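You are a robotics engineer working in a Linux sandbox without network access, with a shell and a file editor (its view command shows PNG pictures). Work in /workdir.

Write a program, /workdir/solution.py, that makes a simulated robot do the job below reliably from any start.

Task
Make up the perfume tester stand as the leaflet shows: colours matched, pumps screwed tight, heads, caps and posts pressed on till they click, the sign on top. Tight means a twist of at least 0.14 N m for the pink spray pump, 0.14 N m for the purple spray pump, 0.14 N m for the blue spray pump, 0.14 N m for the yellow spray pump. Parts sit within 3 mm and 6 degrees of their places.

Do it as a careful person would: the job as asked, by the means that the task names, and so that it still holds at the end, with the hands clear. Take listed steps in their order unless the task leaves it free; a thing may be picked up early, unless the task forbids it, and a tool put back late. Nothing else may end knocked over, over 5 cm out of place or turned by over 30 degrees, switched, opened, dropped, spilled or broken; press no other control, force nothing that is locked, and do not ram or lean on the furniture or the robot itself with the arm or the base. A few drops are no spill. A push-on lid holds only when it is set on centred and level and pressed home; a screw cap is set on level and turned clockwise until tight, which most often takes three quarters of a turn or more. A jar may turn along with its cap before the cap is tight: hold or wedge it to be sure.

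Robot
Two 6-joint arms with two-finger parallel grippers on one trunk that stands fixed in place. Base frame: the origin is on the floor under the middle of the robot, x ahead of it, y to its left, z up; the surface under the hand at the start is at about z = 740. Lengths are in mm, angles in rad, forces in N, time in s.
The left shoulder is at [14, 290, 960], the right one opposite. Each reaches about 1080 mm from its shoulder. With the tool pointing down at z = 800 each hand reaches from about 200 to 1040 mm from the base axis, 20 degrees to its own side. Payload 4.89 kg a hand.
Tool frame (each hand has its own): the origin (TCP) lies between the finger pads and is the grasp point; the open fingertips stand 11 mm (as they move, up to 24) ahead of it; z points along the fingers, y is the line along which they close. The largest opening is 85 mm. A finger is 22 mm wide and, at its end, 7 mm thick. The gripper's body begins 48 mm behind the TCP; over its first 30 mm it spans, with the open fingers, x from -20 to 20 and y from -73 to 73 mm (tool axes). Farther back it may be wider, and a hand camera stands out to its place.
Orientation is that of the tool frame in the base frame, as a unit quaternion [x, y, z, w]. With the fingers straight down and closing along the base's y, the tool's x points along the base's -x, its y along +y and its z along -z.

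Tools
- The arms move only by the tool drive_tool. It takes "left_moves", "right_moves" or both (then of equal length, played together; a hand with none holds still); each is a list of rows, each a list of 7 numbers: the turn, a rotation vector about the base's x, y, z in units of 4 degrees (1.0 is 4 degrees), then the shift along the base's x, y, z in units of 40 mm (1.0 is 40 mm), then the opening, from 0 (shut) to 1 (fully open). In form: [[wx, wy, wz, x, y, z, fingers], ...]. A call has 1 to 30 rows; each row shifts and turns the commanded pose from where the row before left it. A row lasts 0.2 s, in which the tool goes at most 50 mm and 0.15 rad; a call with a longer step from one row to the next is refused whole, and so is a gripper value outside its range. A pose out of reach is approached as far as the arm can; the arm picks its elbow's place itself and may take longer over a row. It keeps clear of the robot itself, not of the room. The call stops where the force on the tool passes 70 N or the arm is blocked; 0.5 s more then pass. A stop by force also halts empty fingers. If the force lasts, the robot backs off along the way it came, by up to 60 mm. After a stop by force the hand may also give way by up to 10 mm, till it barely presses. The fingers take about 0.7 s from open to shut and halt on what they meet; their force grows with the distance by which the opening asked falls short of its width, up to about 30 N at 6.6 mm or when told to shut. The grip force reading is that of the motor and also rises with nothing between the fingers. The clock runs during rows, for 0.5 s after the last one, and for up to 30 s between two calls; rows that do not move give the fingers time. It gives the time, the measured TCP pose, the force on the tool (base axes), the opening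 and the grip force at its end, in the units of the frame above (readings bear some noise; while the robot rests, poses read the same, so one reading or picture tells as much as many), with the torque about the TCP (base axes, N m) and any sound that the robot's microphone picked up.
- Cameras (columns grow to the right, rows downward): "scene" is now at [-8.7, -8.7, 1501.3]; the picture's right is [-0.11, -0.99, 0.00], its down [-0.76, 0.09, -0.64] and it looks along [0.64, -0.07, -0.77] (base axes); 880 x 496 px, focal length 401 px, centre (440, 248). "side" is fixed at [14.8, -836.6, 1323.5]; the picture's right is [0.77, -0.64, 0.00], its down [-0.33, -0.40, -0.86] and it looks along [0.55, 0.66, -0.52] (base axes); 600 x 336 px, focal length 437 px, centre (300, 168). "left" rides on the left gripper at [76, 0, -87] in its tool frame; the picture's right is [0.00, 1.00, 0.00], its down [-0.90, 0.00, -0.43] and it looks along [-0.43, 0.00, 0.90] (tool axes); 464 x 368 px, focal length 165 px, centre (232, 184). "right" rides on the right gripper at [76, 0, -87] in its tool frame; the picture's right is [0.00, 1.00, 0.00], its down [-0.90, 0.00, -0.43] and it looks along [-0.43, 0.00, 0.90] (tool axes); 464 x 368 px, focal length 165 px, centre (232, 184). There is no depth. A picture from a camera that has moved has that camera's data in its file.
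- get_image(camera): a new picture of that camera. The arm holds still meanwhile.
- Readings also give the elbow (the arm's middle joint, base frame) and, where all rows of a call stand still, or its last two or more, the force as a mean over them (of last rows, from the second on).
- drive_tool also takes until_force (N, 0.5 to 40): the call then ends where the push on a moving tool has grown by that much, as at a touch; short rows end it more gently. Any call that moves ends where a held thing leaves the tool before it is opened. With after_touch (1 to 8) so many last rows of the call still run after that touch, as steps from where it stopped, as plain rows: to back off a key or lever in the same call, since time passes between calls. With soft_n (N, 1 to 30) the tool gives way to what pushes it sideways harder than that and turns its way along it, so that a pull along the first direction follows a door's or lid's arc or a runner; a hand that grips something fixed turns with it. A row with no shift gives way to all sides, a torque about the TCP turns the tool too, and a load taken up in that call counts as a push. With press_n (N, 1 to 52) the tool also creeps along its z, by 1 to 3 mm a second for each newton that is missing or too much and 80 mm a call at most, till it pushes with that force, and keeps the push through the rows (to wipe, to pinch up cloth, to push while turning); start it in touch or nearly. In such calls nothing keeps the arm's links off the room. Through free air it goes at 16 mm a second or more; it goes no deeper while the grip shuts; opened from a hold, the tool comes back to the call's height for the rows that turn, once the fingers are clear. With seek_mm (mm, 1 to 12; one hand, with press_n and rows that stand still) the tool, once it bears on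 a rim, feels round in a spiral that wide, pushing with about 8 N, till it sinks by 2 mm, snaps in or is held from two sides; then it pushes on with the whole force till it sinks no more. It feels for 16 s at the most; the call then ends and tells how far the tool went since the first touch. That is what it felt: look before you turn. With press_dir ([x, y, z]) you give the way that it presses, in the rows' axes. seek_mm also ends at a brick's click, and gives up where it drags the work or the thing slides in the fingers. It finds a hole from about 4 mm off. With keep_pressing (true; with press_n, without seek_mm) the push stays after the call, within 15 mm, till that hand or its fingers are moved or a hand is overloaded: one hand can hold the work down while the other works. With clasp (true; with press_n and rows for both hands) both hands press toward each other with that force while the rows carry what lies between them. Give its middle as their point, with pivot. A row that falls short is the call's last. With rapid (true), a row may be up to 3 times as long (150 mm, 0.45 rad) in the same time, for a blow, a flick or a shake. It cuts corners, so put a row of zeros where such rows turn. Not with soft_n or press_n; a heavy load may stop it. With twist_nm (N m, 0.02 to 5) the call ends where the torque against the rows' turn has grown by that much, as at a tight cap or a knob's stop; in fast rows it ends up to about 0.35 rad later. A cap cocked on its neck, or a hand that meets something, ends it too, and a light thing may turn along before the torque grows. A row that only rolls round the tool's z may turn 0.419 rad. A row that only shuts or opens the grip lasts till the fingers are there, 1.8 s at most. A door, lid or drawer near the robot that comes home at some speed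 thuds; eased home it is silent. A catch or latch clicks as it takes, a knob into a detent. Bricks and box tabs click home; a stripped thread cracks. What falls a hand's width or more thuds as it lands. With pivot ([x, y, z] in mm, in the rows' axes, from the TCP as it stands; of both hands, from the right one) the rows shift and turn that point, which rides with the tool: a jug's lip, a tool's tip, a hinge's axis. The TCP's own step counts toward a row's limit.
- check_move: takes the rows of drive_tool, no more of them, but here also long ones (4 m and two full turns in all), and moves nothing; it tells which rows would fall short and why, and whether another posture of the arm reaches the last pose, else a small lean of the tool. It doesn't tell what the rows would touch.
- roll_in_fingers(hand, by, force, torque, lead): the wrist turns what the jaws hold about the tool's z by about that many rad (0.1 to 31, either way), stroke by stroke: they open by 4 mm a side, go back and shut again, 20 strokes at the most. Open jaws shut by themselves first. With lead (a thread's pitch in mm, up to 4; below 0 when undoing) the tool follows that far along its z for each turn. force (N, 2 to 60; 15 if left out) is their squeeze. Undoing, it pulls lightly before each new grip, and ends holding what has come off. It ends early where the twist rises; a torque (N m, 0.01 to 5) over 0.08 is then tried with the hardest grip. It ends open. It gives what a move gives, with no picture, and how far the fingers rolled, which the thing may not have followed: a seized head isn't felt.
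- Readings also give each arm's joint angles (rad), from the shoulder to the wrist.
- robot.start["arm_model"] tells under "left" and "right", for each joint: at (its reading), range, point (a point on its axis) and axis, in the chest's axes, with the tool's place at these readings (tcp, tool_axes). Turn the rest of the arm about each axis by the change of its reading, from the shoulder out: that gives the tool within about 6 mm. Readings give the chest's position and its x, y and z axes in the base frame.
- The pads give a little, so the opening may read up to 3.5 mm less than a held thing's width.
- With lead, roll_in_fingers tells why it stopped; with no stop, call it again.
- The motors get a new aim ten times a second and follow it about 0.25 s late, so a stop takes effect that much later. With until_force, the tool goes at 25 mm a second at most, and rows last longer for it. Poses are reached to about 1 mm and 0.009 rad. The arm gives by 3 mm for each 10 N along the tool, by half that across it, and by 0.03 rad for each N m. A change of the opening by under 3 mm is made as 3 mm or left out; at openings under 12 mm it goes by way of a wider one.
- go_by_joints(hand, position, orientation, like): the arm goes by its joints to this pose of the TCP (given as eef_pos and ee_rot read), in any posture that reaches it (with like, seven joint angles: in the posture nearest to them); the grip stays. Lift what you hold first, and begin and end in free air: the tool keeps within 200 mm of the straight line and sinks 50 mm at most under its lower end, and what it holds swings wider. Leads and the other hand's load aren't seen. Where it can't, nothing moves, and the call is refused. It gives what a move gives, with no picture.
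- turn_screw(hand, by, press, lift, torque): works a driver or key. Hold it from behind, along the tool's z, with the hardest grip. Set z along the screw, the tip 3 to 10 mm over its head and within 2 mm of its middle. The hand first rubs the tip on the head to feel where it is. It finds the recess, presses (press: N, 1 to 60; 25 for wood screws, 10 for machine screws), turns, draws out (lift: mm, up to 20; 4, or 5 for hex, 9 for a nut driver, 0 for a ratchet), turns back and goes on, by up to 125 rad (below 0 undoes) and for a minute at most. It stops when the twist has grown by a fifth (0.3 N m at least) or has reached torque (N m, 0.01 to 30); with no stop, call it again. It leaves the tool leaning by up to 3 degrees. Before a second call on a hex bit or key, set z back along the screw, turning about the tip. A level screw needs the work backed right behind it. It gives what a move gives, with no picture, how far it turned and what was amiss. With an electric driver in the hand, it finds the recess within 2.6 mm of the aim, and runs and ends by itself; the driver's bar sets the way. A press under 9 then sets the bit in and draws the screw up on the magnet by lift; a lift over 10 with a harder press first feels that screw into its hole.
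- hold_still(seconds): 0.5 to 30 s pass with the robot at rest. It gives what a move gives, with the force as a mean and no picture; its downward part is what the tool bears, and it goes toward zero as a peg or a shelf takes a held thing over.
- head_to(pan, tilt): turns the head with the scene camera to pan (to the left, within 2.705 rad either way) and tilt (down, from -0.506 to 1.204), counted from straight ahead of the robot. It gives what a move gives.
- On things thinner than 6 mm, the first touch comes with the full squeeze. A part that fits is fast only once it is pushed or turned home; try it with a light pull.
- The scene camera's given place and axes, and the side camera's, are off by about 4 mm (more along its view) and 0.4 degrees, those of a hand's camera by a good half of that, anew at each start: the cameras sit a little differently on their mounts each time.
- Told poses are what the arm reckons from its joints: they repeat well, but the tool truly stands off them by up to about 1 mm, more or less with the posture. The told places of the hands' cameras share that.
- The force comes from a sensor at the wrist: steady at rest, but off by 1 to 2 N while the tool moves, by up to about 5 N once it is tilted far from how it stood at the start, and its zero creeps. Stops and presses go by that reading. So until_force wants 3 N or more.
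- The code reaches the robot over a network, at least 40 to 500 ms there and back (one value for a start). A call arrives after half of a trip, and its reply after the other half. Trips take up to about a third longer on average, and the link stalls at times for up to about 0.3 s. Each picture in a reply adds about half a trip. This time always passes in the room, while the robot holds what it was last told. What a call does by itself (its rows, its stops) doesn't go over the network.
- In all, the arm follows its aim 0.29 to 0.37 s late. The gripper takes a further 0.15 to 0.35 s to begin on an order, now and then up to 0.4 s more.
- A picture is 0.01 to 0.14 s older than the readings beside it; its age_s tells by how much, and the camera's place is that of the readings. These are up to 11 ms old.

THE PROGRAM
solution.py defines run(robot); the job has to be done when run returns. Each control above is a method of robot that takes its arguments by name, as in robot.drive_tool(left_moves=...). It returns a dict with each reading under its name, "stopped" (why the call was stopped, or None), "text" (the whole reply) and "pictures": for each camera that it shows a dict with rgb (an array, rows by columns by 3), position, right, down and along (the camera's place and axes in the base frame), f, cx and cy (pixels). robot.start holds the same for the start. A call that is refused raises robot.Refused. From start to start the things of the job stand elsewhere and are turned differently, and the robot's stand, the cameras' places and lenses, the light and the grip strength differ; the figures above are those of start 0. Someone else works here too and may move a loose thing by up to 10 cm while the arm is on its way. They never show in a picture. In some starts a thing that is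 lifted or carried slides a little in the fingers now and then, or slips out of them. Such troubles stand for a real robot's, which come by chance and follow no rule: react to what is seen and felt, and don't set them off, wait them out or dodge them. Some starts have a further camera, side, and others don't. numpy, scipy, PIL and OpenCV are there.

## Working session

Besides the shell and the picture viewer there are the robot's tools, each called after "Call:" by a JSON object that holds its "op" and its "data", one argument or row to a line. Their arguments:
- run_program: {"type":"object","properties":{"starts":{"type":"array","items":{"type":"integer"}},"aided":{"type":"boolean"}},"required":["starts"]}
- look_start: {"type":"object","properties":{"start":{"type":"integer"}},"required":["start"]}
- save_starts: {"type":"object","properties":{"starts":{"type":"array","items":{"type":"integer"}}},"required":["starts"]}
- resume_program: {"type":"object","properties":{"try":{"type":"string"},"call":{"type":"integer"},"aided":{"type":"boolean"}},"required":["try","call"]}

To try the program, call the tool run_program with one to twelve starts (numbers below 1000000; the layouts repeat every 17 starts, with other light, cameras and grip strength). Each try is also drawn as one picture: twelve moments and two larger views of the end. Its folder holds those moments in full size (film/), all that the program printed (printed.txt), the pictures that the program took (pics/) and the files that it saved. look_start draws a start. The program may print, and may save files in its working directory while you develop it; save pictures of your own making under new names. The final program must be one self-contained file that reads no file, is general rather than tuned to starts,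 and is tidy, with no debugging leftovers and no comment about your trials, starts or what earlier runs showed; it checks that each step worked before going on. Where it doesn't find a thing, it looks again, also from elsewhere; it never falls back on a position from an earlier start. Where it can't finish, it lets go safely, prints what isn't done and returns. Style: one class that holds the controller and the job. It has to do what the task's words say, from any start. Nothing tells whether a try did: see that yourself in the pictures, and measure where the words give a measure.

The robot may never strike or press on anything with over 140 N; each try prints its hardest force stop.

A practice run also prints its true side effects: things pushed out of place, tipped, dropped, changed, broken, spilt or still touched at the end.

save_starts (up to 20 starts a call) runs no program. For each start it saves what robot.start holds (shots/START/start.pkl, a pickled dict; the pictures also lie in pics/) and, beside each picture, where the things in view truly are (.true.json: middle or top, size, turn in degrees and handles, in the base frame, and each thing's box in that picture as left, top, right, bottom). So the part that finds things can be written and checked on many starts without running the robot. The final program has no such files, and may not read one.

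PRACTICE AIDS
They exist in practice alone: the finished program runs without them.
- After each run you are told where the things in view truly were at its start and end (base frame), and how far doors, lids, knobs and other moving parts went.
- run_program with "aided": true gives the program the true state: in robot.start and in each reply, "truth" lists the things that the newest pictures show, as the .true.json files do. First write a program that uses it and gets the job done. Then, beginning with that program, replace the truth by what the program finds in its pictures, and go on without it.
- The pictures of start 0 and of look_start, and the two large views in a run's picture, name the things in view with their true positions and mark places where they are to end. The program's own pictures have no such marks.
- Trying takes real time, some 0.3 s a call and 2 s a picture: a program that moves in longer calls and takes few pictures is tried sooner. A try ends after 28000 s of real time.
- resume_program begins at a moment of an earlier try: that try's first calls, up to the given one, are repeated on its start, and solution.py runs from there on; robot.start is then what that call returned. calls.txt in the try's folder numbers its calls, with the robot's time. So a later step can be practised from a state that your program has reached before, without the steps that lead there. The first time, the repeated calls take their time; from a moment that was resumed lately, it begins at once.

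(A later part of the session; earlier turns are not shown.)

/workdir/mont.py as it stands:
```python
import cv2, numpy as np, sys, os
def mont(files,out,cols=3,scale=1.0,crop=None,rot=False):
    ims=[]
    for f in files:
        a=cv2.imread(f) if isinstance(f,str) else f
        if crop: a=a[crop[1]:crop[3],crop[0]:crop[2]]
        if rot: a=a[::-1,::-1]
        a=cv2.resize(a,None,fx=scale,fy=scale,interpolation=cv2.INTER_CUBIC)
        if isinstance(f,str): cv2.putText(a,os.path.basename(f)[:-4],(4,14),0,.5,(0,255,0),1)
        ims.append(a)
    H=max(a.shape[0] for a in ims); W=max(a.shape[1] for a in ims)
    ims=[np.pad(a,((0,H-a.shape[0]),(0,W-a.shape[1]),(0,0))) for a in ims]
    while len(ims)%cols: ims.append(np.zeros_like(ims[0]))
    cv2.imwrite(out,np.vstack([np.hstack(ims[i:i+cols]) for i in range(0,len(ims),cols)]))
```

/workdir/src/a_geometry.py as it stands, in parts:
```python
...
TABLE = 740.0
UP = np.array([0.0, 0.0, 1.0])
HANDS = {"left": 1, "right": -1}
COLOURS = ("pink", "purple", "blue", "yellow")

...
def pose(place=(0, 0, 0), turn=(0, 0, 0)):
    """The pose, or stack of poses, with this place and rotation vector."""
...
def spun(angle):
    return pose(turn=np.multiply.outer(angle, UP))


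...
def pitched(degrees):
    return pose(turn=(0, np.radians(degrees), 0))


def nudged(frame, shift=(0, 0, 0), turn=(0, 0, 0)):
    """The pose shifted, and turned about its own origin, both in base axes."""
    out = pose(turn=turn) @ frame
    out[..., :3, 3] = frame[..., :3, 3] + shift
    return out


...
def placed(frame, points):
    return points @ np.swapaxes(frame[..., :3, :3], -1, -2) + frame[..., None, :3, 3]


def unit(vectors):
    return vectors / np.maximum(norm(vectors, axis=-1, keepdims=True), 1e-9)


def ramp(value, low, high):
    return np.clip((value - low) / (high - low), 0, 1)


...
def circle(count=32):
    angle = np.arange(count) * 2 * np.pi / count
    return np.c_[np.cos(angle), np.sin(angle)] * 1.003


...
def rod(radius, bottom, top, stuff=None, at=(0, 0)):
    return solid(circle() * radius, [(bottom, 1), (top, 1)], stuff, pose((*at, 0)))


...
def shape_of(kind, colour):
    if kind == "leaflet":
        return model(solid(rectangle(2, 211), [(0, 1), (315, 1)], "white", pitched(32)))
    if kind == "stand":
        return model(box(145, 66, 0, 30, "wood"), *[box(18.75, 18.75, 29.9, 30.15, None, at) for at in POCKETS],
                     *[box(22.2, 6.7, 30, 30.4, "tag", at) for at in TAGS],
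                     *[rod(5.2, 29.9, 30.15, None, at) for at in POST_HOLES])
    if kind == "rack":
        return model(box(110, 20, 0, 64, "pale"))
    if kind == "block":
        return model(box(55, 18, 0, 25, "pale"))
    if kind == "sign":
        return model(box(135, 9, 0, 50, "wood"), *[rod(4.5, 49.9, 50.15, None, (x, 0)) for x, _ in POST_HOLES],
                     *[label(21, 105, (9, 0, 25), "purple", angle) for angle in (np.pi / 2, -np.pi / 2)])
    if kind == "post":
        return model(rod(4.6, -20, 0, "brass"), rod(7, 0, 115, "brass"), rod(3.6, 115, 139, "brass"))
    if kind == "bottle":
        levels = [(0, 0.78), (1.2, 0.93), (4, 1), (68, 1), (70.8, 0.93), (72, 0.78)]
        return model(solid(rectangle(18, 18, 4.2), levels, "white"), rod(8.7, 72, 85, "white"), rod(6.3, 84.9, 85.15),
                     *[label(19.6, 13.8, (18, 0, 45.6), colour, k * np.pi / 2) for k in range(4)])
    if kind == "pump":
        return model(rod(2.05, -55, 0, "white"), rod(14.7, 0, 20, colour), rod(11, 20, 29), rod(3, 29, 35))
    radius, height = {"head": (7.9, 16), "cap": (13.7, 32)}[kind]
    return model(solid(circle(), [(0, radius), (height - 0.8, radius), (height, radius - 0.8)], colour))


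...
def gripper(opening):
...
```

View /workdir/view/a.png

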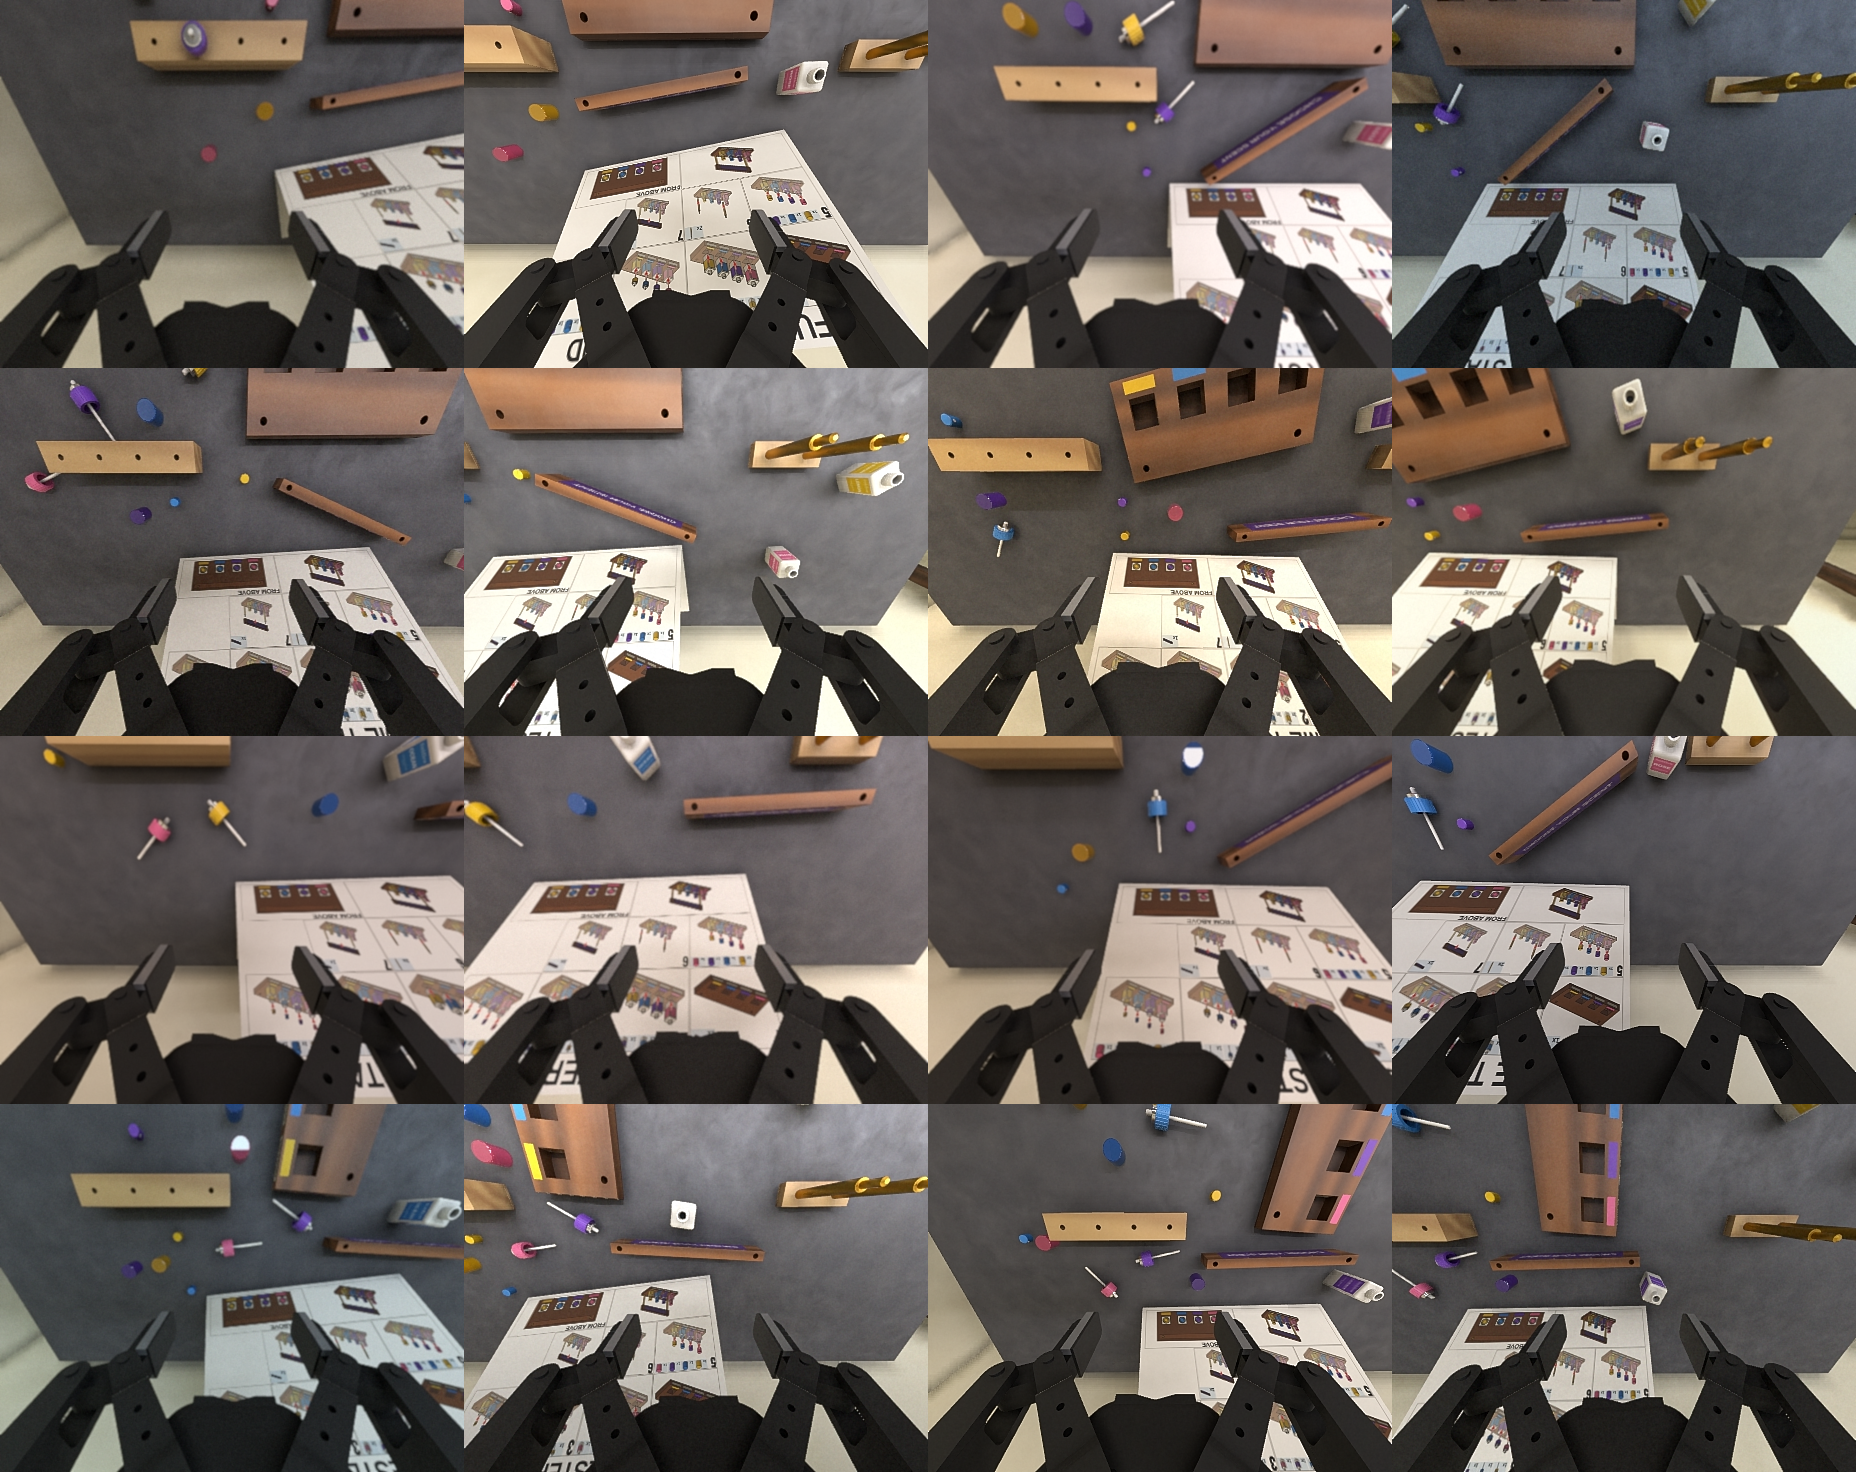

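```bash
cd /workdir/src; cat > b_sight.py <<'E'
from a_geometry import *
# ---------------------------------------------------------------- pictures

def pixel_of(view, points):
    """Where points, given in the camera's frame, lie in the picture."""
    return points[..., :2] / np.maximum(points[..., 2:], 1) * view.focal + view.centre


def depth_of(rays, body, frame, grow=0.0):
    """The depth at which rays from the camera enter a body posed in the camera's frame; inf on a miss."""
    normals = body.normals @ frame[:3, :3].T
    slope = rays @ normals.T
    depth = (body.offsets + grow + normals @ frame[:3, 3]) / np.where(abs(slope) < 1e-9, 1e-9, slope)
    enter, leave = np.where(slope < 0, depth, 0).max(-1), np.where(slope < 0, np.inf, depth).min(-1)
    return np.where((0 < enter) & (enter < leave), enter, np.inf)


def on_level(view, rays, z):
    rays = rays @ view.frame[:3, :3].T
    return view.frame[:3, 3] + rays * ((z - view.frame[2, 3]) / np.minimum(rays[..., 2], -1e-3))[..., None]


def view_of(picture):
    told = pose(picture["position"])
    told[:3, :3] = Rotation.from_matrix(np.transpose([picture[axis] for axis in ("right", "down", "along")])).as_matrix()
    rgb = picture["rgb"].astype(np.float32)
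    view = Record(told=told, frame=told, focal=picture["f"], centre=np.array([picture["cx"], picture["cy"]]) - 0.5)
    grid = np.dstack(np.meshgrid(np.arange(rgb.shape[1]), np.arange(rgb.shape[0])))
    view.rays = np.dstack([(grid - view.centre) / view.focal, np.ones(rgb.shape[:2])])
    view.rgb = rgb
    view.contrast = rgb @ np.float32([[0.33, 0.8, 0.4], [0.33, -0.8, 0.4], [0.33, 0, -0.8]])
    view.clear = np.ones(rgb.shape[:2], bool)
    return view


def silhouette(view, body, frame):
    """The window of the picture that a body may cover, and its depth there."""
    corners = placed(frame, body.corners)
    low, high = np.zeros(2), np.array(view.clear.shape[::-1])
    if corners[:, 2].max() < 1:
        high = low
    elif corners[:, 2].min() > 1:
        pixels = pixel_of(view, corners)
        low, high = np.clip(pixels.min(0) - 2, low, high), np.clip(pixels.max(0) + 4, low, high)
    window = np.s_[int(low[1]):int(high[1]), int(low[0]):int(high[0])]
    return window, depth_of(view.rays[window], body, frame)
E
cat > /workdir/dev/data.py <<'E'
import sys,pickle,time,glob; sys.path[:0]=['/workdir','/workdir/src']
from mont import mont
import numpy as np
np.set_printoptions(precision=2,suppress=True,linewidth=220)
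from a_geometry import *
KIND={'tester stand':'stand','scent sign':'sign','perfume bottle':'bottle','spray pump':'pump','spray head':'head','dust cap':'cap'}
def key_of(name):
    for k,v in KIND.items():
        if name.endswith(k): return v,(name[:-len(k)].strip() or None)
def true_pose(t):
    kind,col=key_of(t['name']); c=np.array(t['centre']); R=spun(np.radians(t['yaw']))
    if kind=='pump' and t['tilt']>45: R=R@pitched(90); c=c+R[:3,2]*10
    elif kind=='pump': c=c+UP*10
    else: c[2]=t['foot_top_z'][0]
    return nudged(R,c)
def truths(P):
    T={}
    for p in P:
        for t in p.get('truth') or []: T.setdefault(key_of(t['name']),true_pose(t))
    return T
SETS=(1,2,3,6,7,10,14,16)
def load(s): return pickle.load(open(f'/workdir/runs/007_start{s}/pics.pkl','rb'))
E
cat > /tmp/a.py <<'E'
import sys; sys.path.insert(0,'/workdir/dev')
from data import *; from b_sight import *
import collections
D=collections.defaultdict(list); SH={}
for s in SETS:
    P=load(s); T=truths(P); W=[]
    for p in P:
        v=view_of(p)
        if p['cam']!='scene': v.clear[200:]=False
        G=on_level(v,v.rays,740); m=v.clear&(G[...,0]>480)&(G[...,0]<1000)&(abs(G[...,1])<600)
        rgb=v.rgb; val=rgb.max(2); m&=(val-rgb.min(2)<.3*val)
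        lv=np.percentile(val[m],30); m&=(val<1.35*lv)&(val>.7*lv); wb=np.median(rgb[m],0); W.append(wb)
        hsv=cv2.cvtColor(cv2.GaussianBlur(rgb,(0,0),.6)/wb,cv2.COLOR_RGB2HSV)
        depth=np.full(val.shape,np.inf); lab=np.zeros(val.shape,int); names=['none']
        for k,F in T.items():
            if k not in SH: SH[k]=shape_of(*k)
            for b in SH[k].bodies:
                w,d=silhouette(v,b,inv(v.frame)@F); n=d<depth[w]; depth[w][n]=d[n]; names.append(f'{k[0]}:{b.stuff}'); lab[w][n]=len(names)-1
        for i in range(1,len(names)):
            e=cv2.erode(((lab==i)&v.clear).astype(np.uint8),np.ones((4,4)))>0
            if e.any(): x=hsv[e]; D[names[i]].append(x[np.random.randint(len(x),size=min(len(x),60))])
        e=(cv2.erode(((lab==0)&v.clear&(G[...,0]>480)&(G[...,0]<680)&(abs(G[...,1])<600)).astype(np.uint8),np.ones((9,9)))>0)
        if e.any(): x=hsv[e]; D['table'].append(x[np.random.randint(len(x),size=200)])
    W=np.array(W); print(s,(W/W[:,1:2])[[0,1,4,8,9,13,16,20,21]][:,[0,2]].ravel(),W[:,1].astype(int)[::3])
for k in sorted(D):
    x=np.vstack(D[k]); h=x[:,0].copy()
    if 'pink' in k or 'wood' in k: h=(h+180)%360-180
    q=(3,15,50,85,97); print(f'{k:14}',np.percentile(h,q).round(0),np.percentile(x[:,1],q),np.percentile(x[:,2],q))
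E
python /tmp/a.py
```

```text
1 [1.08 1.   1.03 1.01 1.04 1.   1.04 1.01 1.04 1.01 1.02 1.02 1.03 1.   1.04 1.04 1.03 1.02] [74 98 94 98 88 82 74 92 74]
2 [1.01 1.06 0.91 1.13 0.93 1.12 0.92 1.11 0.93 1.1  1.06 1.06 1.07 1.05 1.06 1.06 1.06 1.06] [ 83  79  78  81  82  82  85 101  78]
3 [1.04 1.01 1.03 1.02 1.02 1.01 1.03 1.01 1.03 1.01 1.03 1.03 1.04 1.03 1.03 1.03 1.03 1.03] [ 94 112 103 107 118  85  81  94  67]
6 [1.12 0.91 1.06 0.94 1.07 0.92 1.07 0.93 1.06 0.93 1.08 0.93 1.09 0.92 1.09 0.92 1.07 0.93] [67 96 83 80 62 75 80 82 73]
7 [1.08 1.   1.07 1.02 1.07 1.02 1.07 1.01 1.08 1.02 1.08 1.01 1.08 1.01 1.08 1.01 1.07 1.04] [71 87 93 95 83 77 65 85 66]Traceback (most recent call last):
  File "/tmp/a.py", line 6, in <module>
    P=load(s); T=truths(P); W=[]
                 ~~~~~~^^^
  File "/workdir/dev/data.py", line 19, in truths
    for t in p.get('truth') or []: T.setdefault(key_of(t['name']),true_pose(t))
                                                                  ~~~~~~~~~^^^
  File "/workdir/dev/data.py", line 11, in true_pose
    kind,col=key_of(t['name']); c=np.array(t['centre']); R=spun(np.radians(t['yaw']))
    ^^^^^^^^
TypeError: cannot unpack non-iterable NoneType object
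```

```bash
cd /workdir; python - <<'E'
import sys; sys.path.insert(0,'/workdir/dev')
from data import *
seen=set()
for s in SETS:
    for p in load(s):
        for t in p['truth'] or []:
            if key_of(t['name']) is None and (s,t['name']) not in seen: seen.add((s,t['name'])); print(s,t)
E
sed -i "s/for t in p.get('truth') or \[\]: T.setdefault(key_of(t\['name'\]),true_pose(t))/for t in p.get('truth') or []:\n            if key_of(t['name']): T.setdefault(key_of(t['name']),true_pose(t))/" dev/data.py; python /tmp/a.py | tail -n +6
```

```text
10 {'name': 'brass post', 'centre': [660.0, 260.0, 825.0], 'size': [14.0, 14.0, 159.0], 'yaw': 90.0, 'tilt': 0, 'foot_top_z': [746.0, 905.0]}
10 [1.07 1.01 1.03 1.05 1.02 1.05 1.04 1.04 1.04 1.04 1.09 1.   1.09 1.   1.1  1.01 1.08 1.01] [84 90 77 85 76 65 66 85 65]
14 [1.06 0.99 1.02 1.03 1.02 1.02 1.02 1.02 1.03 1.03 0.93 1.07 0.93 1.06 0.93 1.07 0.92 1.07] [ 77 113  94 117  87  75  68  76  64]
16 [1.04 1.01 1.02 1.01 1.01 1.01 1.03 1.03 1.02 1.02 1.04 1.   1.05 0.99 1.04 1.   1.03 1.01] [75 77 81 81 87 85 76 90 79]
bottle:None    [ 34.  43.  53.  79. 174.] [0.02 0.04 0.08 0.14 0.24] [0.39 0.72 1.16 2.03 2.62]
bottle:blue    [195. 206. 209. 211. 213.] [0.1  0.37 0.5  0.61 0.66] [1.06 1.2  1.45 1.85 2.37]
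bottle:pink    [-21. -18. -12.  -6.   8.] [0.23 0.32 0.42 0.5  0.53] [1.3  1.46 1.72 2.05 2.37]
bottle:purple  [262. 265. 270. 275. 285.] [0.13 0.35 0.46 0.55 0.6 ] [0.9  1.05 1.27 1.62 2.01]
bottle:white   [ 37.  44.  50.  71. 149.] [0.03 0.05 0.1  0.16 0.21] [0.94 1.27 2.   2.53 2.85]
bottle:yellow  [42. 43. 45. 47. 49.] [0.31 0.55 0.69 0.81 0.87] [1.24 1.44 1.66 1.99 2.37]
cap:blue       [212. 214. 217. 219. 220.] [0.1  0.48 0.59 0.74 0.78] [0.84 1.03 1.41 1.73 2.1 ]
cap:pink       [-20. -17. -14. -10.  33.] [0.05 0.4  0.51 0.6  0.63] [0.91 1.1  1.65 2.01 2.57]
cap:purple     [201. 259. 261. 263. 265.] [0.23 0.38 0.48 0.66 0.7 ] [0.73 0.87 1.21 1.46 1.73]
cap:yellow     [38. 39. 41. 43. 48.] [0.09 0.62 0.75 0.88 0.94] [0.9  1.11 1.62 1.92 2.31]
head:blue      [208. 209. 211. 213. 216.] [0.18 0.48 0.59 0.67 0.74] [0.74 1.03 1.93 2.42 2.76]
head:pink      [-25. -21. -19. -15. -10.] [0.24 0.37 0.46 0.53 0.57] [0.86 1.13 2.24 2.73 2.94]
head:purple    [261. 262. 264. 266. 269.] [0.29 0.41 0.52 0.6  0.67] [0.65 1.   1.79 2.23 2.48]
head:yellow    [42. 44. 47. 48. 50.] [0.12 0.56 0.76 0.88 0.95] [0.8  0.95 2.18 2.71 2.83]
pump:None      [ 14.  36.  53. 212. 321.] [0.02 0.04 0.1  0.21 0.52] [0.58 0.8  1.51 2.15 2.53]
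pump:blue      [202. 209. 211. 214. 230.] [0.03 0.06 0.6  0.66 0.74] [0.71 1.07 1.87 2.38 2.64]
pump:pink      [-145.  -87.  -19.  -15.   -0.] [0.01 0.04 0.47 0.52 0.57] [0.62 0.79 2.04 2.55 2.78]
pump:purple    [214. 263. 265. 268. 287.] [0.27 0.44 0.54 0.6  0.7 ] [0.65 1.1  1.72 2.19 2.47]
pump:white     [ 32.  48.  61. 140. 228.] [0.01 0.03 0.06 0.09 0.11] [0.71 1.06 2.14 2.84 3.21]
pump:yellow    [43. 45. 47. 48. 49.] [0.44 0.63 0.76 0.83 0.91] [0.92 1.53 2.35 2.67 2.91]
sign:None      [15. 22. 25. 26. 27.] [0.43 0.51 0.67 0.85 0.92] [0.21 0.36 0.74 1.42 1.81]
sign:purple    [263. 267. 273. 294. 331.] [0.09 0.15 0.34 0.52 0.56] [0.62 0.76 0.98 1.33 1.7 ]
sign:wood      [18. 24. 26. 27. 28.] [0.34 0.45 0.53 0.61 0.65] [0.56 0.8  1.33 1.68 1.89]
stand:None     [13. 18. 23. 26. 29.] [0.13 0.2  0.4  0.67 0.82] [0.26 0.4  0.63 0.89 1.15]
stand:tag      [ 44.  48. 229. 340. 344.] [0.31 0.42 0.53 0.68 0.78] [1.59 2.02 2.43 2.78 3.03]
stand:wood     [20. 23. 25. 27. 33.] [0.22 0.35 0.45 0.53 0.62] [0.54 1.15 1.5  1.74 1.94]
table          [ 22.  51. 205. 247. 329.] [0.   0.01 0.02 0.04 0.35] [0.8  0.94 1.08 1.27 1.78]
```

```bash
cd /workdir/src; python - <<'E'
s=open('a_geometry.py').read()
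s=s.replace('"white", pitched(32)','"print", pitched(32)').replace('"brass"','"yellow"')
s=s.replace('rod(4.6, -20, 0, "yellow"), rod(7, 0, 115, "yellow"), rod(3.6, 115, 139, "yellow")','rod(4.6, -19.5, 0, "yellow"), rod(7, 0, 115.5, "yellow"), rod(3.6, 115.5, 139.5, "yellow")')
open('a_geometry.py','w').write(s)
E
cat > b_sight.py <<'E'
from a_geometry import *
# ---------------------------------------------------------------- pictures

HUES = {  # middle hue, its tolerance, and the least and most saturation, with the table taken as grey
    "pink": (344, 16, 0.24, 1), "purple": (270, 22, 0.22, 1), "blue": (213, 16, 0.24, 1),
    "yellow": (44, 9, 0.55, 1), "wood": (23, 7, 0.22, 1), "pale": (37, 5, 0.25, 0.7)}
SHOWS = {"tag": COLOURS, "print": (*HUES, "white")}


def view_of(picture):
    told = pose(picture["position"])
    told[:3, :3] = Rotation.from_matrix(np.transpose([picture[axis] for axis in ("right", "down", "along")])).as_matrix()
    rgb = picture["rgb"]
    return Record(rgb=rgb, size=np.array(rgb.shape[1::-1]), told=told, frame=told, focal=picture["f"],
                  centre=np.array([picture["cx"], picture["cy"]]) - 0.5, hand_depth=np.full(rgb.shape[:2], np.inf, "f4"))


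def pixel_of(view, points):
    """Where points, given in the camera's frame, lie in the picture."""
    return points[..., :2] / np.maximum(points[..., 2:], 1) * view.focal + view.centre


def lookup(view, points):
    """The nearest pixels of points in the camera's frame, and whether they are in the picture."""
    pixels = np.rint(pixel_of(view, points)).astype(int)
    kept = np.clip(pixels, 3, view.size - 4)
    return (kept[..., 1], kept[..., 0]), (kept == pixels).all(-1) & (points[..., 2] > 20)


def rays_of(view, columns, rows):
    columns, rows = np.broadcast_arrays(columns - view.centre[0], rows - view.centre[1])
    return np.stack([columns / view.focal, rows / view.focal, np.ones(rows.shape)], -1)


def on_level(view, rays, z):
    rays = rays @ view.frame[:3, :3].T
    return view.frame[:3, 3] + rays * ((z - view.frame[2, 3]) / np.minimum(rays[..., 2], -1e-3))[..., None]


def depth_of(rays, body, frame, grow=0.0):
    """The depth at which rays from the camera enter a body posed in the camera's frame; inf on a miss."""
    normals = body.normals @ frame[:3, :3].T
    slope = np.tensordot(normals, rays, (1, -1))
    reach = (body.offsets + grow + normals @ frame[:3, 3]).reshape((-1,) + (1,) * (slope.ndim - 1))
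    depth = reach / np.where(abs(slope) < 1e-9, 1e-9, slope)
    enter, leave = np.where(slope < 0, depth, 0).max(0), np.where(slope < 0, np.inf, depth).min(0)
    return np.where((0 < enter) & (enter < leave), enter, np.inf)


def wipe(view):
    view.depth = view.hand_depth.copy()
    view.spent = {stuff: np.zeros(view.depth.shape, bool) for stuff in SHOWS["print"]}


def draw(view, shape, frame):
    """Enters a known thing in a view: it hides what lies behind it, and its colours are accounted for."""
    frame = inv(view.frame) @ frame
    for body in shape.bodies:
        corners = placed(frame, body.corners)
        pixels = pixel_of(view, corners)
        low, high = np.clip([pixels.min(0) - 3, pixels.max(0) + 5], 0, view.size).astype(int)
        if corners[:, 2].max() < 1 or (low == high).any():
            continue
        window = np.s_[low[1]:high[1], low[0]:high[0]]
        depth = depth_of(rays_of(view, np.arange(low[0], high[0]), np.arange(low[1], high[1])[:, None]), body, frame)
        view.depth[window] = np.minimum(view.depth[window], depth)
        covered = cv2.dilate(np.isfinite(depth).astype(np.uint8), np.ones((5, 5))) > 0
        for stuff in SHOWS.get(body.stuff, [body.stuff] if body.stuff else []):
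            view.spent[stuff][window] |= covered


def table_colour(view):
    """The colour of the bare table in front of the robot, or None if too little of it is in view."""
    rows, columns = np.mgrid[:view.size[1]:3, :view.size[0]:3]
    rgb, spot = view.rgb[::3, ::3].astype(float), on_level(view, rays_of(view, columns, rows), TABLE)
    value = rgb.max(2)
    bare = (np.isinf(view.depth[::3, ::3]) & (abs(spot[..., :2] - (750, 0)) < (290, 620)).all(2)
            & (rgb.min(2) > 0.72 * value))
    if bare.sum() < 300:
        return None
    return np.median(rgb[bare & (abs(np.log((value + 1) / np.percentile(value[bare] + 1, 30))) < 0.3)], 0)


def sort_colours(view, grey):
    """For each stuff, a map of how well the pixels fit it, from -100 to 100."""
    rgb = cv2.GaussianBlur(view.rgb.astype("f4"), (0, 0), 0.6) / grey.astype("f4")
    hue, saturation, value = cv2.split(cv2.cvtColor(rgb, cv2.COLOR_RGB2HSV))
    maps = {stuff: ramp(abs((hue - middle + 180) % 360 - 180), wide + 3, wide - 1) * ramp(value, 0.25, 0.45)
            * ramp(saturation, least - 0.08, least + 0.08) * ramp(saturation, most + 0.1, most)
            for stuff, (middle, wide, least, most) in HUES.items()}
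    around = cv2.medianBlur(np.uint8(np.clip(value, 0.9, 1.3) * 100), 25) / 100
    maps["white"] = ramp(value / around, 1.1, 1.4) * ramp(saturation, 0.32, 0.2)
    maps["tag"] = np.max([maps[colour] for colour in COLOURS], 0)
    maps["print"] = ramp(value, 1.45, 1.8) * ramp(saturation, 0.26, 0.16)
    view.maps = {stuff: np.int8(200 * chance - 100) for stuff, chance in maps.items()}


def unspent(view, stuff):
    return np.where(np.any([view.spent[one] for one in SHOWS.get(stuff, [stuff])], 0), 0, view.maps[stuff])


def matcher(views, shape):
    """A function that tells for poses how well the views' colours fit the shape (-1 to 1), and the share seen."""
    stuffs, index = np.unique(shape.stuffs, return_inverse=True)
    maps = [np.array([unspent(view, stuff) for stuff in stuffs]) for view in views]

    def match(frames):
        agree, seen, whole = np.zeros((3, len(frames)))
        for view, fits in zip(views, maps):
            local = inv(view.frame) @ frames
            near = np.flatnonzero(local[:, 2, 3] > norm(local[:, :2, 3], axis=1) / 2 - 100)
            points = placed(local[near], shape.points)
            area = np.maximum(-np.einsum("nij,nij->ni", points, shape.facing @ local[near, :3, :3].transpose(0, 2, 1)), 0)
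            area *= view.focal ** 2 / np.maximum(points[..., 2], 20) ** 3
            pixels, inside = lookup(view, points)
            whole[near] += area.sum(1)
            area *= inside & (points[..., 2] < view.depth[pixels] + 3)
            agree[near] += (area * fits[(index, *pixels)]).sum(1) / 100
            seen[near] += area.sum(1)
        return agree / (seen + 0.03 * whole + 1), seen / (whole + 1e-9)

    return match


def search(views, shape, rests, allowed, chance, seeds=1500):
    """The best allowed pose of a shape that rests in one of the given ways, and its match.

    Guesses put a point of the shape on a pixel of its colour; the best ones are then shaken and kept in turn.
    """
    match, guesses = matcher(views, shape), []
    stuffs = [stuff for stuff in np.unique(shape.stuffs) if stuff != "white"]
    for view, stuff in itertools.product(views, stuffs):
        rows, columns = np.nonzero(cv2.erode(np.uint8(unspent(view, stuff) > 30), np.ones((2, 2))) & np.isinf(view.hand_depth))
        if len(rows):
            count = 4 * seeds // len(views)
            pick = chance.integers(len(rows), size=count)
            frames = spun(chance.uniform(0, 2 * np.pi, count)) @ rests[chance.integers(len(rests), size=count)]
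            point = placed(frames, chance.choice(shape.points[shape.stuffs == stuff], count)[:, None])[:, 0]
            frames = nudged(frames, on_level(view, rays_of(view, columns[pick], rows[pick]), point[:, 2]) - point)
            guesses.append(frames[allowed(frames)])
    frames = np.vstack(guesses + [np.empty((0, 4, 4))])
    if not len(frames):
        return None, -1.0
    return climb(match, shape, chance.permutation(frames)[:seeds], chance, np.ptp(shape.corners, axis=0).max() / 12 + 2)


def climb(match, shape, frames, chance, stride):
    """Shakes the best of some poses over the table, ever more gently; gives the best pose and its match."""
    radius = norm(shape.corners[:, :2], axis=1).max() + np.ptp(shape.corners[:, 2]) / 4
    score = match(frames)[0]
    while True:
        order = np.argsort(-score)[:24]
        frames, score = frames[order], score[order]
        if stride < 0.7:
            return frames[0], score[0]
        shake = chance.normal(0, stride, (240, 3))
        more = nudged(frames[np.arange(240) % len(frames)], shake * (1, 1, 0), shake * UP * 1.5 / radius)
        frames, score, stride = np.vstack([frames, more]), np.r_[score, match(more)[0]], stride * 0.65


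def edges_in(view, shape, frame):
    """The bits of a shape's edges that show with the shape so posed in the camera's frame."""
    edges = shape.edges
    towards = unit(inv(frame)[:3, 3] - edges[:, 0])
    first, second = (towards * edges[:, 2]).sum(1), (towards * edges[:, 3]).sum(1)
    sharp = (edges[:, 2] * edges[:, 3]).sum(1) < 0.5
    edges = edges[(first * second < 0) | (sharp & (np.minimum(first, second) > 0.15))]
    points = placed(frame, edges[:, 0])
    pixels, shown = lookup(view, points)
    shown &= points[:, 2] < cv2.erode(view.depth, np.ones((3, 3)))[pixels] + 4
    for body in shape.bodies:
        shown &= depth_of(points, body, frame, -0.15) > 1
    return edges[shown]


def trace_edges(view, shape, frame, reach):
    """Looks across each shown bit of edge for the picture's own edge, up to about reach pixels off."""
    edges = edges_in(view, shape, frame)
    if not len(edges):
        return None
    pixels = pixel_of(view, placed(frame, edges[:, 0]))
    run = pixel_of(view, placed(frame, edges[:, 0] + edges[:, 1])) - pixels
    across, steps = unit(run)[:, ::-1] * (1, -1), np.arange(-reach - 1.5, reach + 1.6, 0.5)
    grid = (pixels[:, None, None] + steps[:, None, None] * across[:, None, None]
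            + np.array([[-1], [0], [1]]) * unit(run)[:, None, None]).reshape(len(edges), -1, 2).astype("f4")
    profile = cv2.remap(view.rgb.astype("f4"), grid, None, cv2.INTER_CUBIC, borderMode=cv2.BORDER_REPLICATE)
    profile = profile.reshape(len(edges), -1, 3, 3).mean(2) @ [[0.33, 0.8, 0.4], [0.33, -0.8, 0.4], [0.33, 0, -0.8]]
    rise = norm(profile[:, 4:] - profile[:, :-4], axis=2)
    before, middle, after, steps = rise[:, :-2], rise[:, 1:-1], rise[:, 2:], steps[3:-3]
    merit = np.sqrt(middle) * (middle >= before) * (middle > after) * np.exp(-0.5 * (steps / reach) ** 2)
    best = np.arange(len(edges)), merit.argmax(1)
    offset = steps[best[1]] + 0.25 * (before - after)[best] / np.minimum((before - 2 * middle + after)[best], -1e-6)
    length, found = np.minimum(norm(run, axis=1), 3) / 3, merit[best] > 0
    return Record(points=edges[:, 0], pixels=pixels + across * (offset * found)[:, None], across=across, length=length,
                  weight=length * found * ramp(middle[best], 5, 20))


def fit_edges(scenes, spread, reaches=(4, 3, 2, 1.5, 1.5)):
    """Finds the numbers, expected within spread of zero, for which the models' edges lie on the pictures'.

    scenes(numbers) lists (view, shape, pose in the camera's frame). Also gives the share of edge confirmed.
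    """
    numbers, stiffness = np.zeros(len(spread)), np.diag((0.5 / np.maximum(spread, 1e-4)) ** 2)
    for reach in reaches:
        traces = [trace_edges(*scene, reach) for scene in scenes(numbers)]
        if not any(traces):
            return numbers, 0.0

        def misses(trial):
            return np.concatenate([((pixel_of(view, placed(frame, trace.points)) - trace.pixels) * trace.across).sum(1)
                                   for (view, _, frame), trace in zip(scenes(trial), traces) if trace])

        weight, length = np.hstack([(trace.weight, trace.length) for trace in traces if trace])
        start = miss = misses(numbers)
        slope = np.transpose([(misses(numbers + step) - start) / 1e-5 for step in 1e-5 * np.eye(len(spread))])
        for _ in range(5):
            pull = slope.T * weight / (1 + (4 * miss / reach) ** 2) ** 1.5
            step = -np.linalg.solve(pull @ slope + stiffness, pull @ start + stiffness @ numbers)
            miss = start + slope @ step
        numbers = numbers + step
    return numbers, weight[abs(miss) < 0.7].sum() / length.sum()
E
cat >> /workdir/dev/data.py <<'E'
from b_sight import *
MOUNT=pose((76,0,-87)); a=np.arcsin(0.43); MOUNT[:3,:3]=np.transpose([[0,1,0],[-np.cos(a),0,-np.sin(a)],[-np.sin(a),0,np.cos(a)]])
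def overlay(v,items,scale=3,crop=None,at=None):
    a=cv2.resize(v.rgb[...,::-1].copy(),None,fx=scale,fy=scale,interpolation=cv2.INTER_CUBIC); U=[]
    for sh,T in items:
        C=inv(v.frame)@T; uv=pixel_of(v,placed(C,edges_in(v,sh,C)[:,0])); U.append(uv)
        for q in (uv+.5)*scale-.5: cv2.circle(a,tuple(np.round(q).astype(int)),0 if scale<5 else 1,(0,255,0),-1)
    if crop:
        U=np.vstack(U); c=(U.min(0)+U.max(0))/2*scale if len(U) else np.array([0,0])
        if at is not None: c=np.array(at)*scale
        a=cv2.getRectSubPix(a,(crop,crop),(round(c[0])+.5*(1-crop%2),round(c[1])+.5*(1-crop%2)))
    return a
E
cat > /tmp/a.py <<'E'
import sys; sys.path.insert(0,'/workdir/dev')
from data import *
P=pickle.load(open('/workdir/runs/005_start0/pics.pkl','rb')); ims=[]
for i in (0,5,9,22,23,30):
    p=P[i]; h=p['cam']; v=view_of(p); st=p['st']; T=pose(st[h+'_eef_pos'],Rotation.from_quat(st[h+'_ee_rot']).as_rotvec())
    print((inv(T)@v.told)[:3].ravel().round(4).tolist())
    m={'right':np.array([-0.72,1.35,2.5,0,-.19,.35]),'left':np.array([1.38,-.77,5.6,-.11,-.5,-.08])}[h]
    v.frame=v.told@pose(m[:3],m[3:]/100); wipe(v); g=gripper(st[h+'_gripper_width']); g.bodies.pop(3); t=time.time(); draw(v,g,T); print(time.time()-t)
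    a=np.clip(v.rgb[...,::-1].astype(float)**.6*10,0,255).astype(np.uint8); a=np.ascontiguousarray(a); c,_=cv2.findContours(np.isfinite(v.depth).astype(np.uint8),cv2.RETR_LIST,cv2.CHAIN_APPROX_NONE); cv2.drawContours(a,c,-1,(0,255,0),1); ims.append(a[150:])
mont(ims,'/workdir/view/a.png',2,2)
E
python /tmp/a.py
```

```text
[0.0006, -0.903, -0.4296, 76.0108, 1.0, 0.0008, -0.0002, -0.0371, 0.0005, -0.4296, 0.903, -86.6]Traceback (most recent call last):
  File "/tmp/a.py", line 8, in <module>
    v.frame=v.told@pose(m[:3],m[3:]/100); wipe(v); g=gripper(st[h+'_gripper_width']); g.bodies.pop(3); t=time.time(); draw(v,g,T); print(time.time()-t)
                                                                                      ^^^^^^^^^^^^
AttributeError: 'tuple' object has no attribute 'pop'
```

View /workdir/view/a.png

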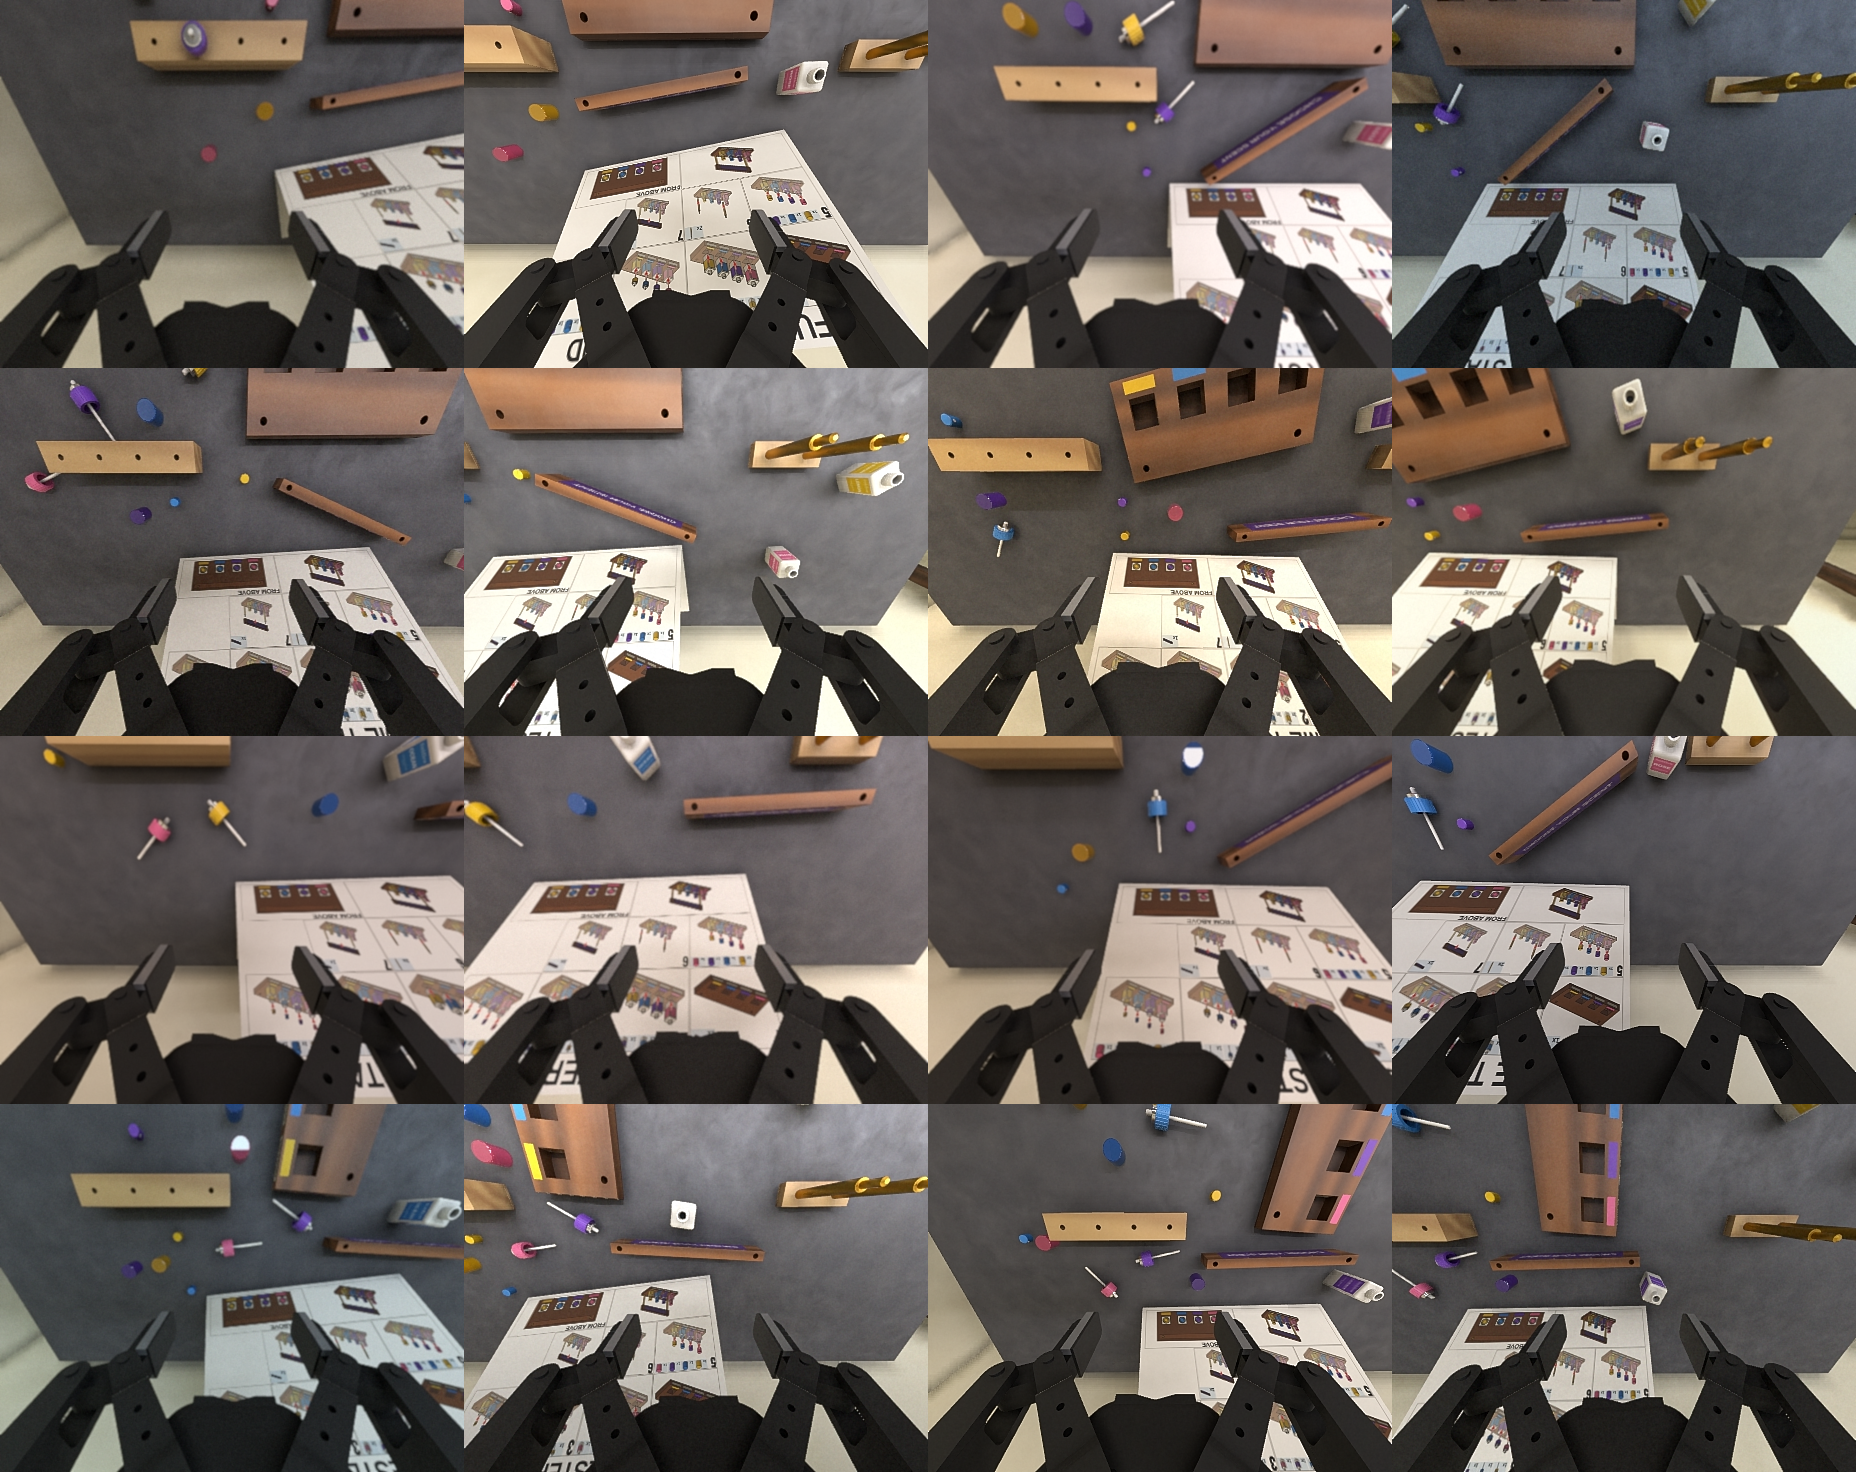

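```bash
cd /workdir; sed -i 's/ g.bodies.pop(3);//' /tmp/a.py; python /tmp/a.py
```

```text
[0.0006, -0.903, -0.4296, 76.0108, 1.0, 0.0008, -0.0002, -0.0371, 0.0005, -0.4296, 0.903, -86.6]
0.037255048751831055
[0.0023, -0.9032, -0.4291, 76.1873, 1.0, 0.0022, 0.0008, -0.3394, 0.0002, -0.4292, 0.9032, -86.1199]
0.016904592514038086
[0.0025, -0.9029, -0.4298, 76.1675, 1.0, 0.0031, -0.0009, 0.9919, 0.0021, -0.4298, 0.9029, -87.2943]
0.014943361282348633
[0.0015, -0.9033, -0.4291, 76.4537, 1.0, 0.0013, 0.0007, -0.73, -0.0001, -0.4291, 0.9033, -87.2206]
0.016716480255126953
[0.0019, -0.9032, -0.4292, 76.4472, 1.0, 0.0014, 0.0015, -0.6707, -0.0007, -0.4292, 0.9032, -87.1087]
0.01630377769470215
[0.0028, -0.9035, -0.4286, 76.191, 1.0, 0.003, 0.0003, -0.1188, 0.001, -0.4286, 0.9035, -86.2763]
0.015997886657714844
```

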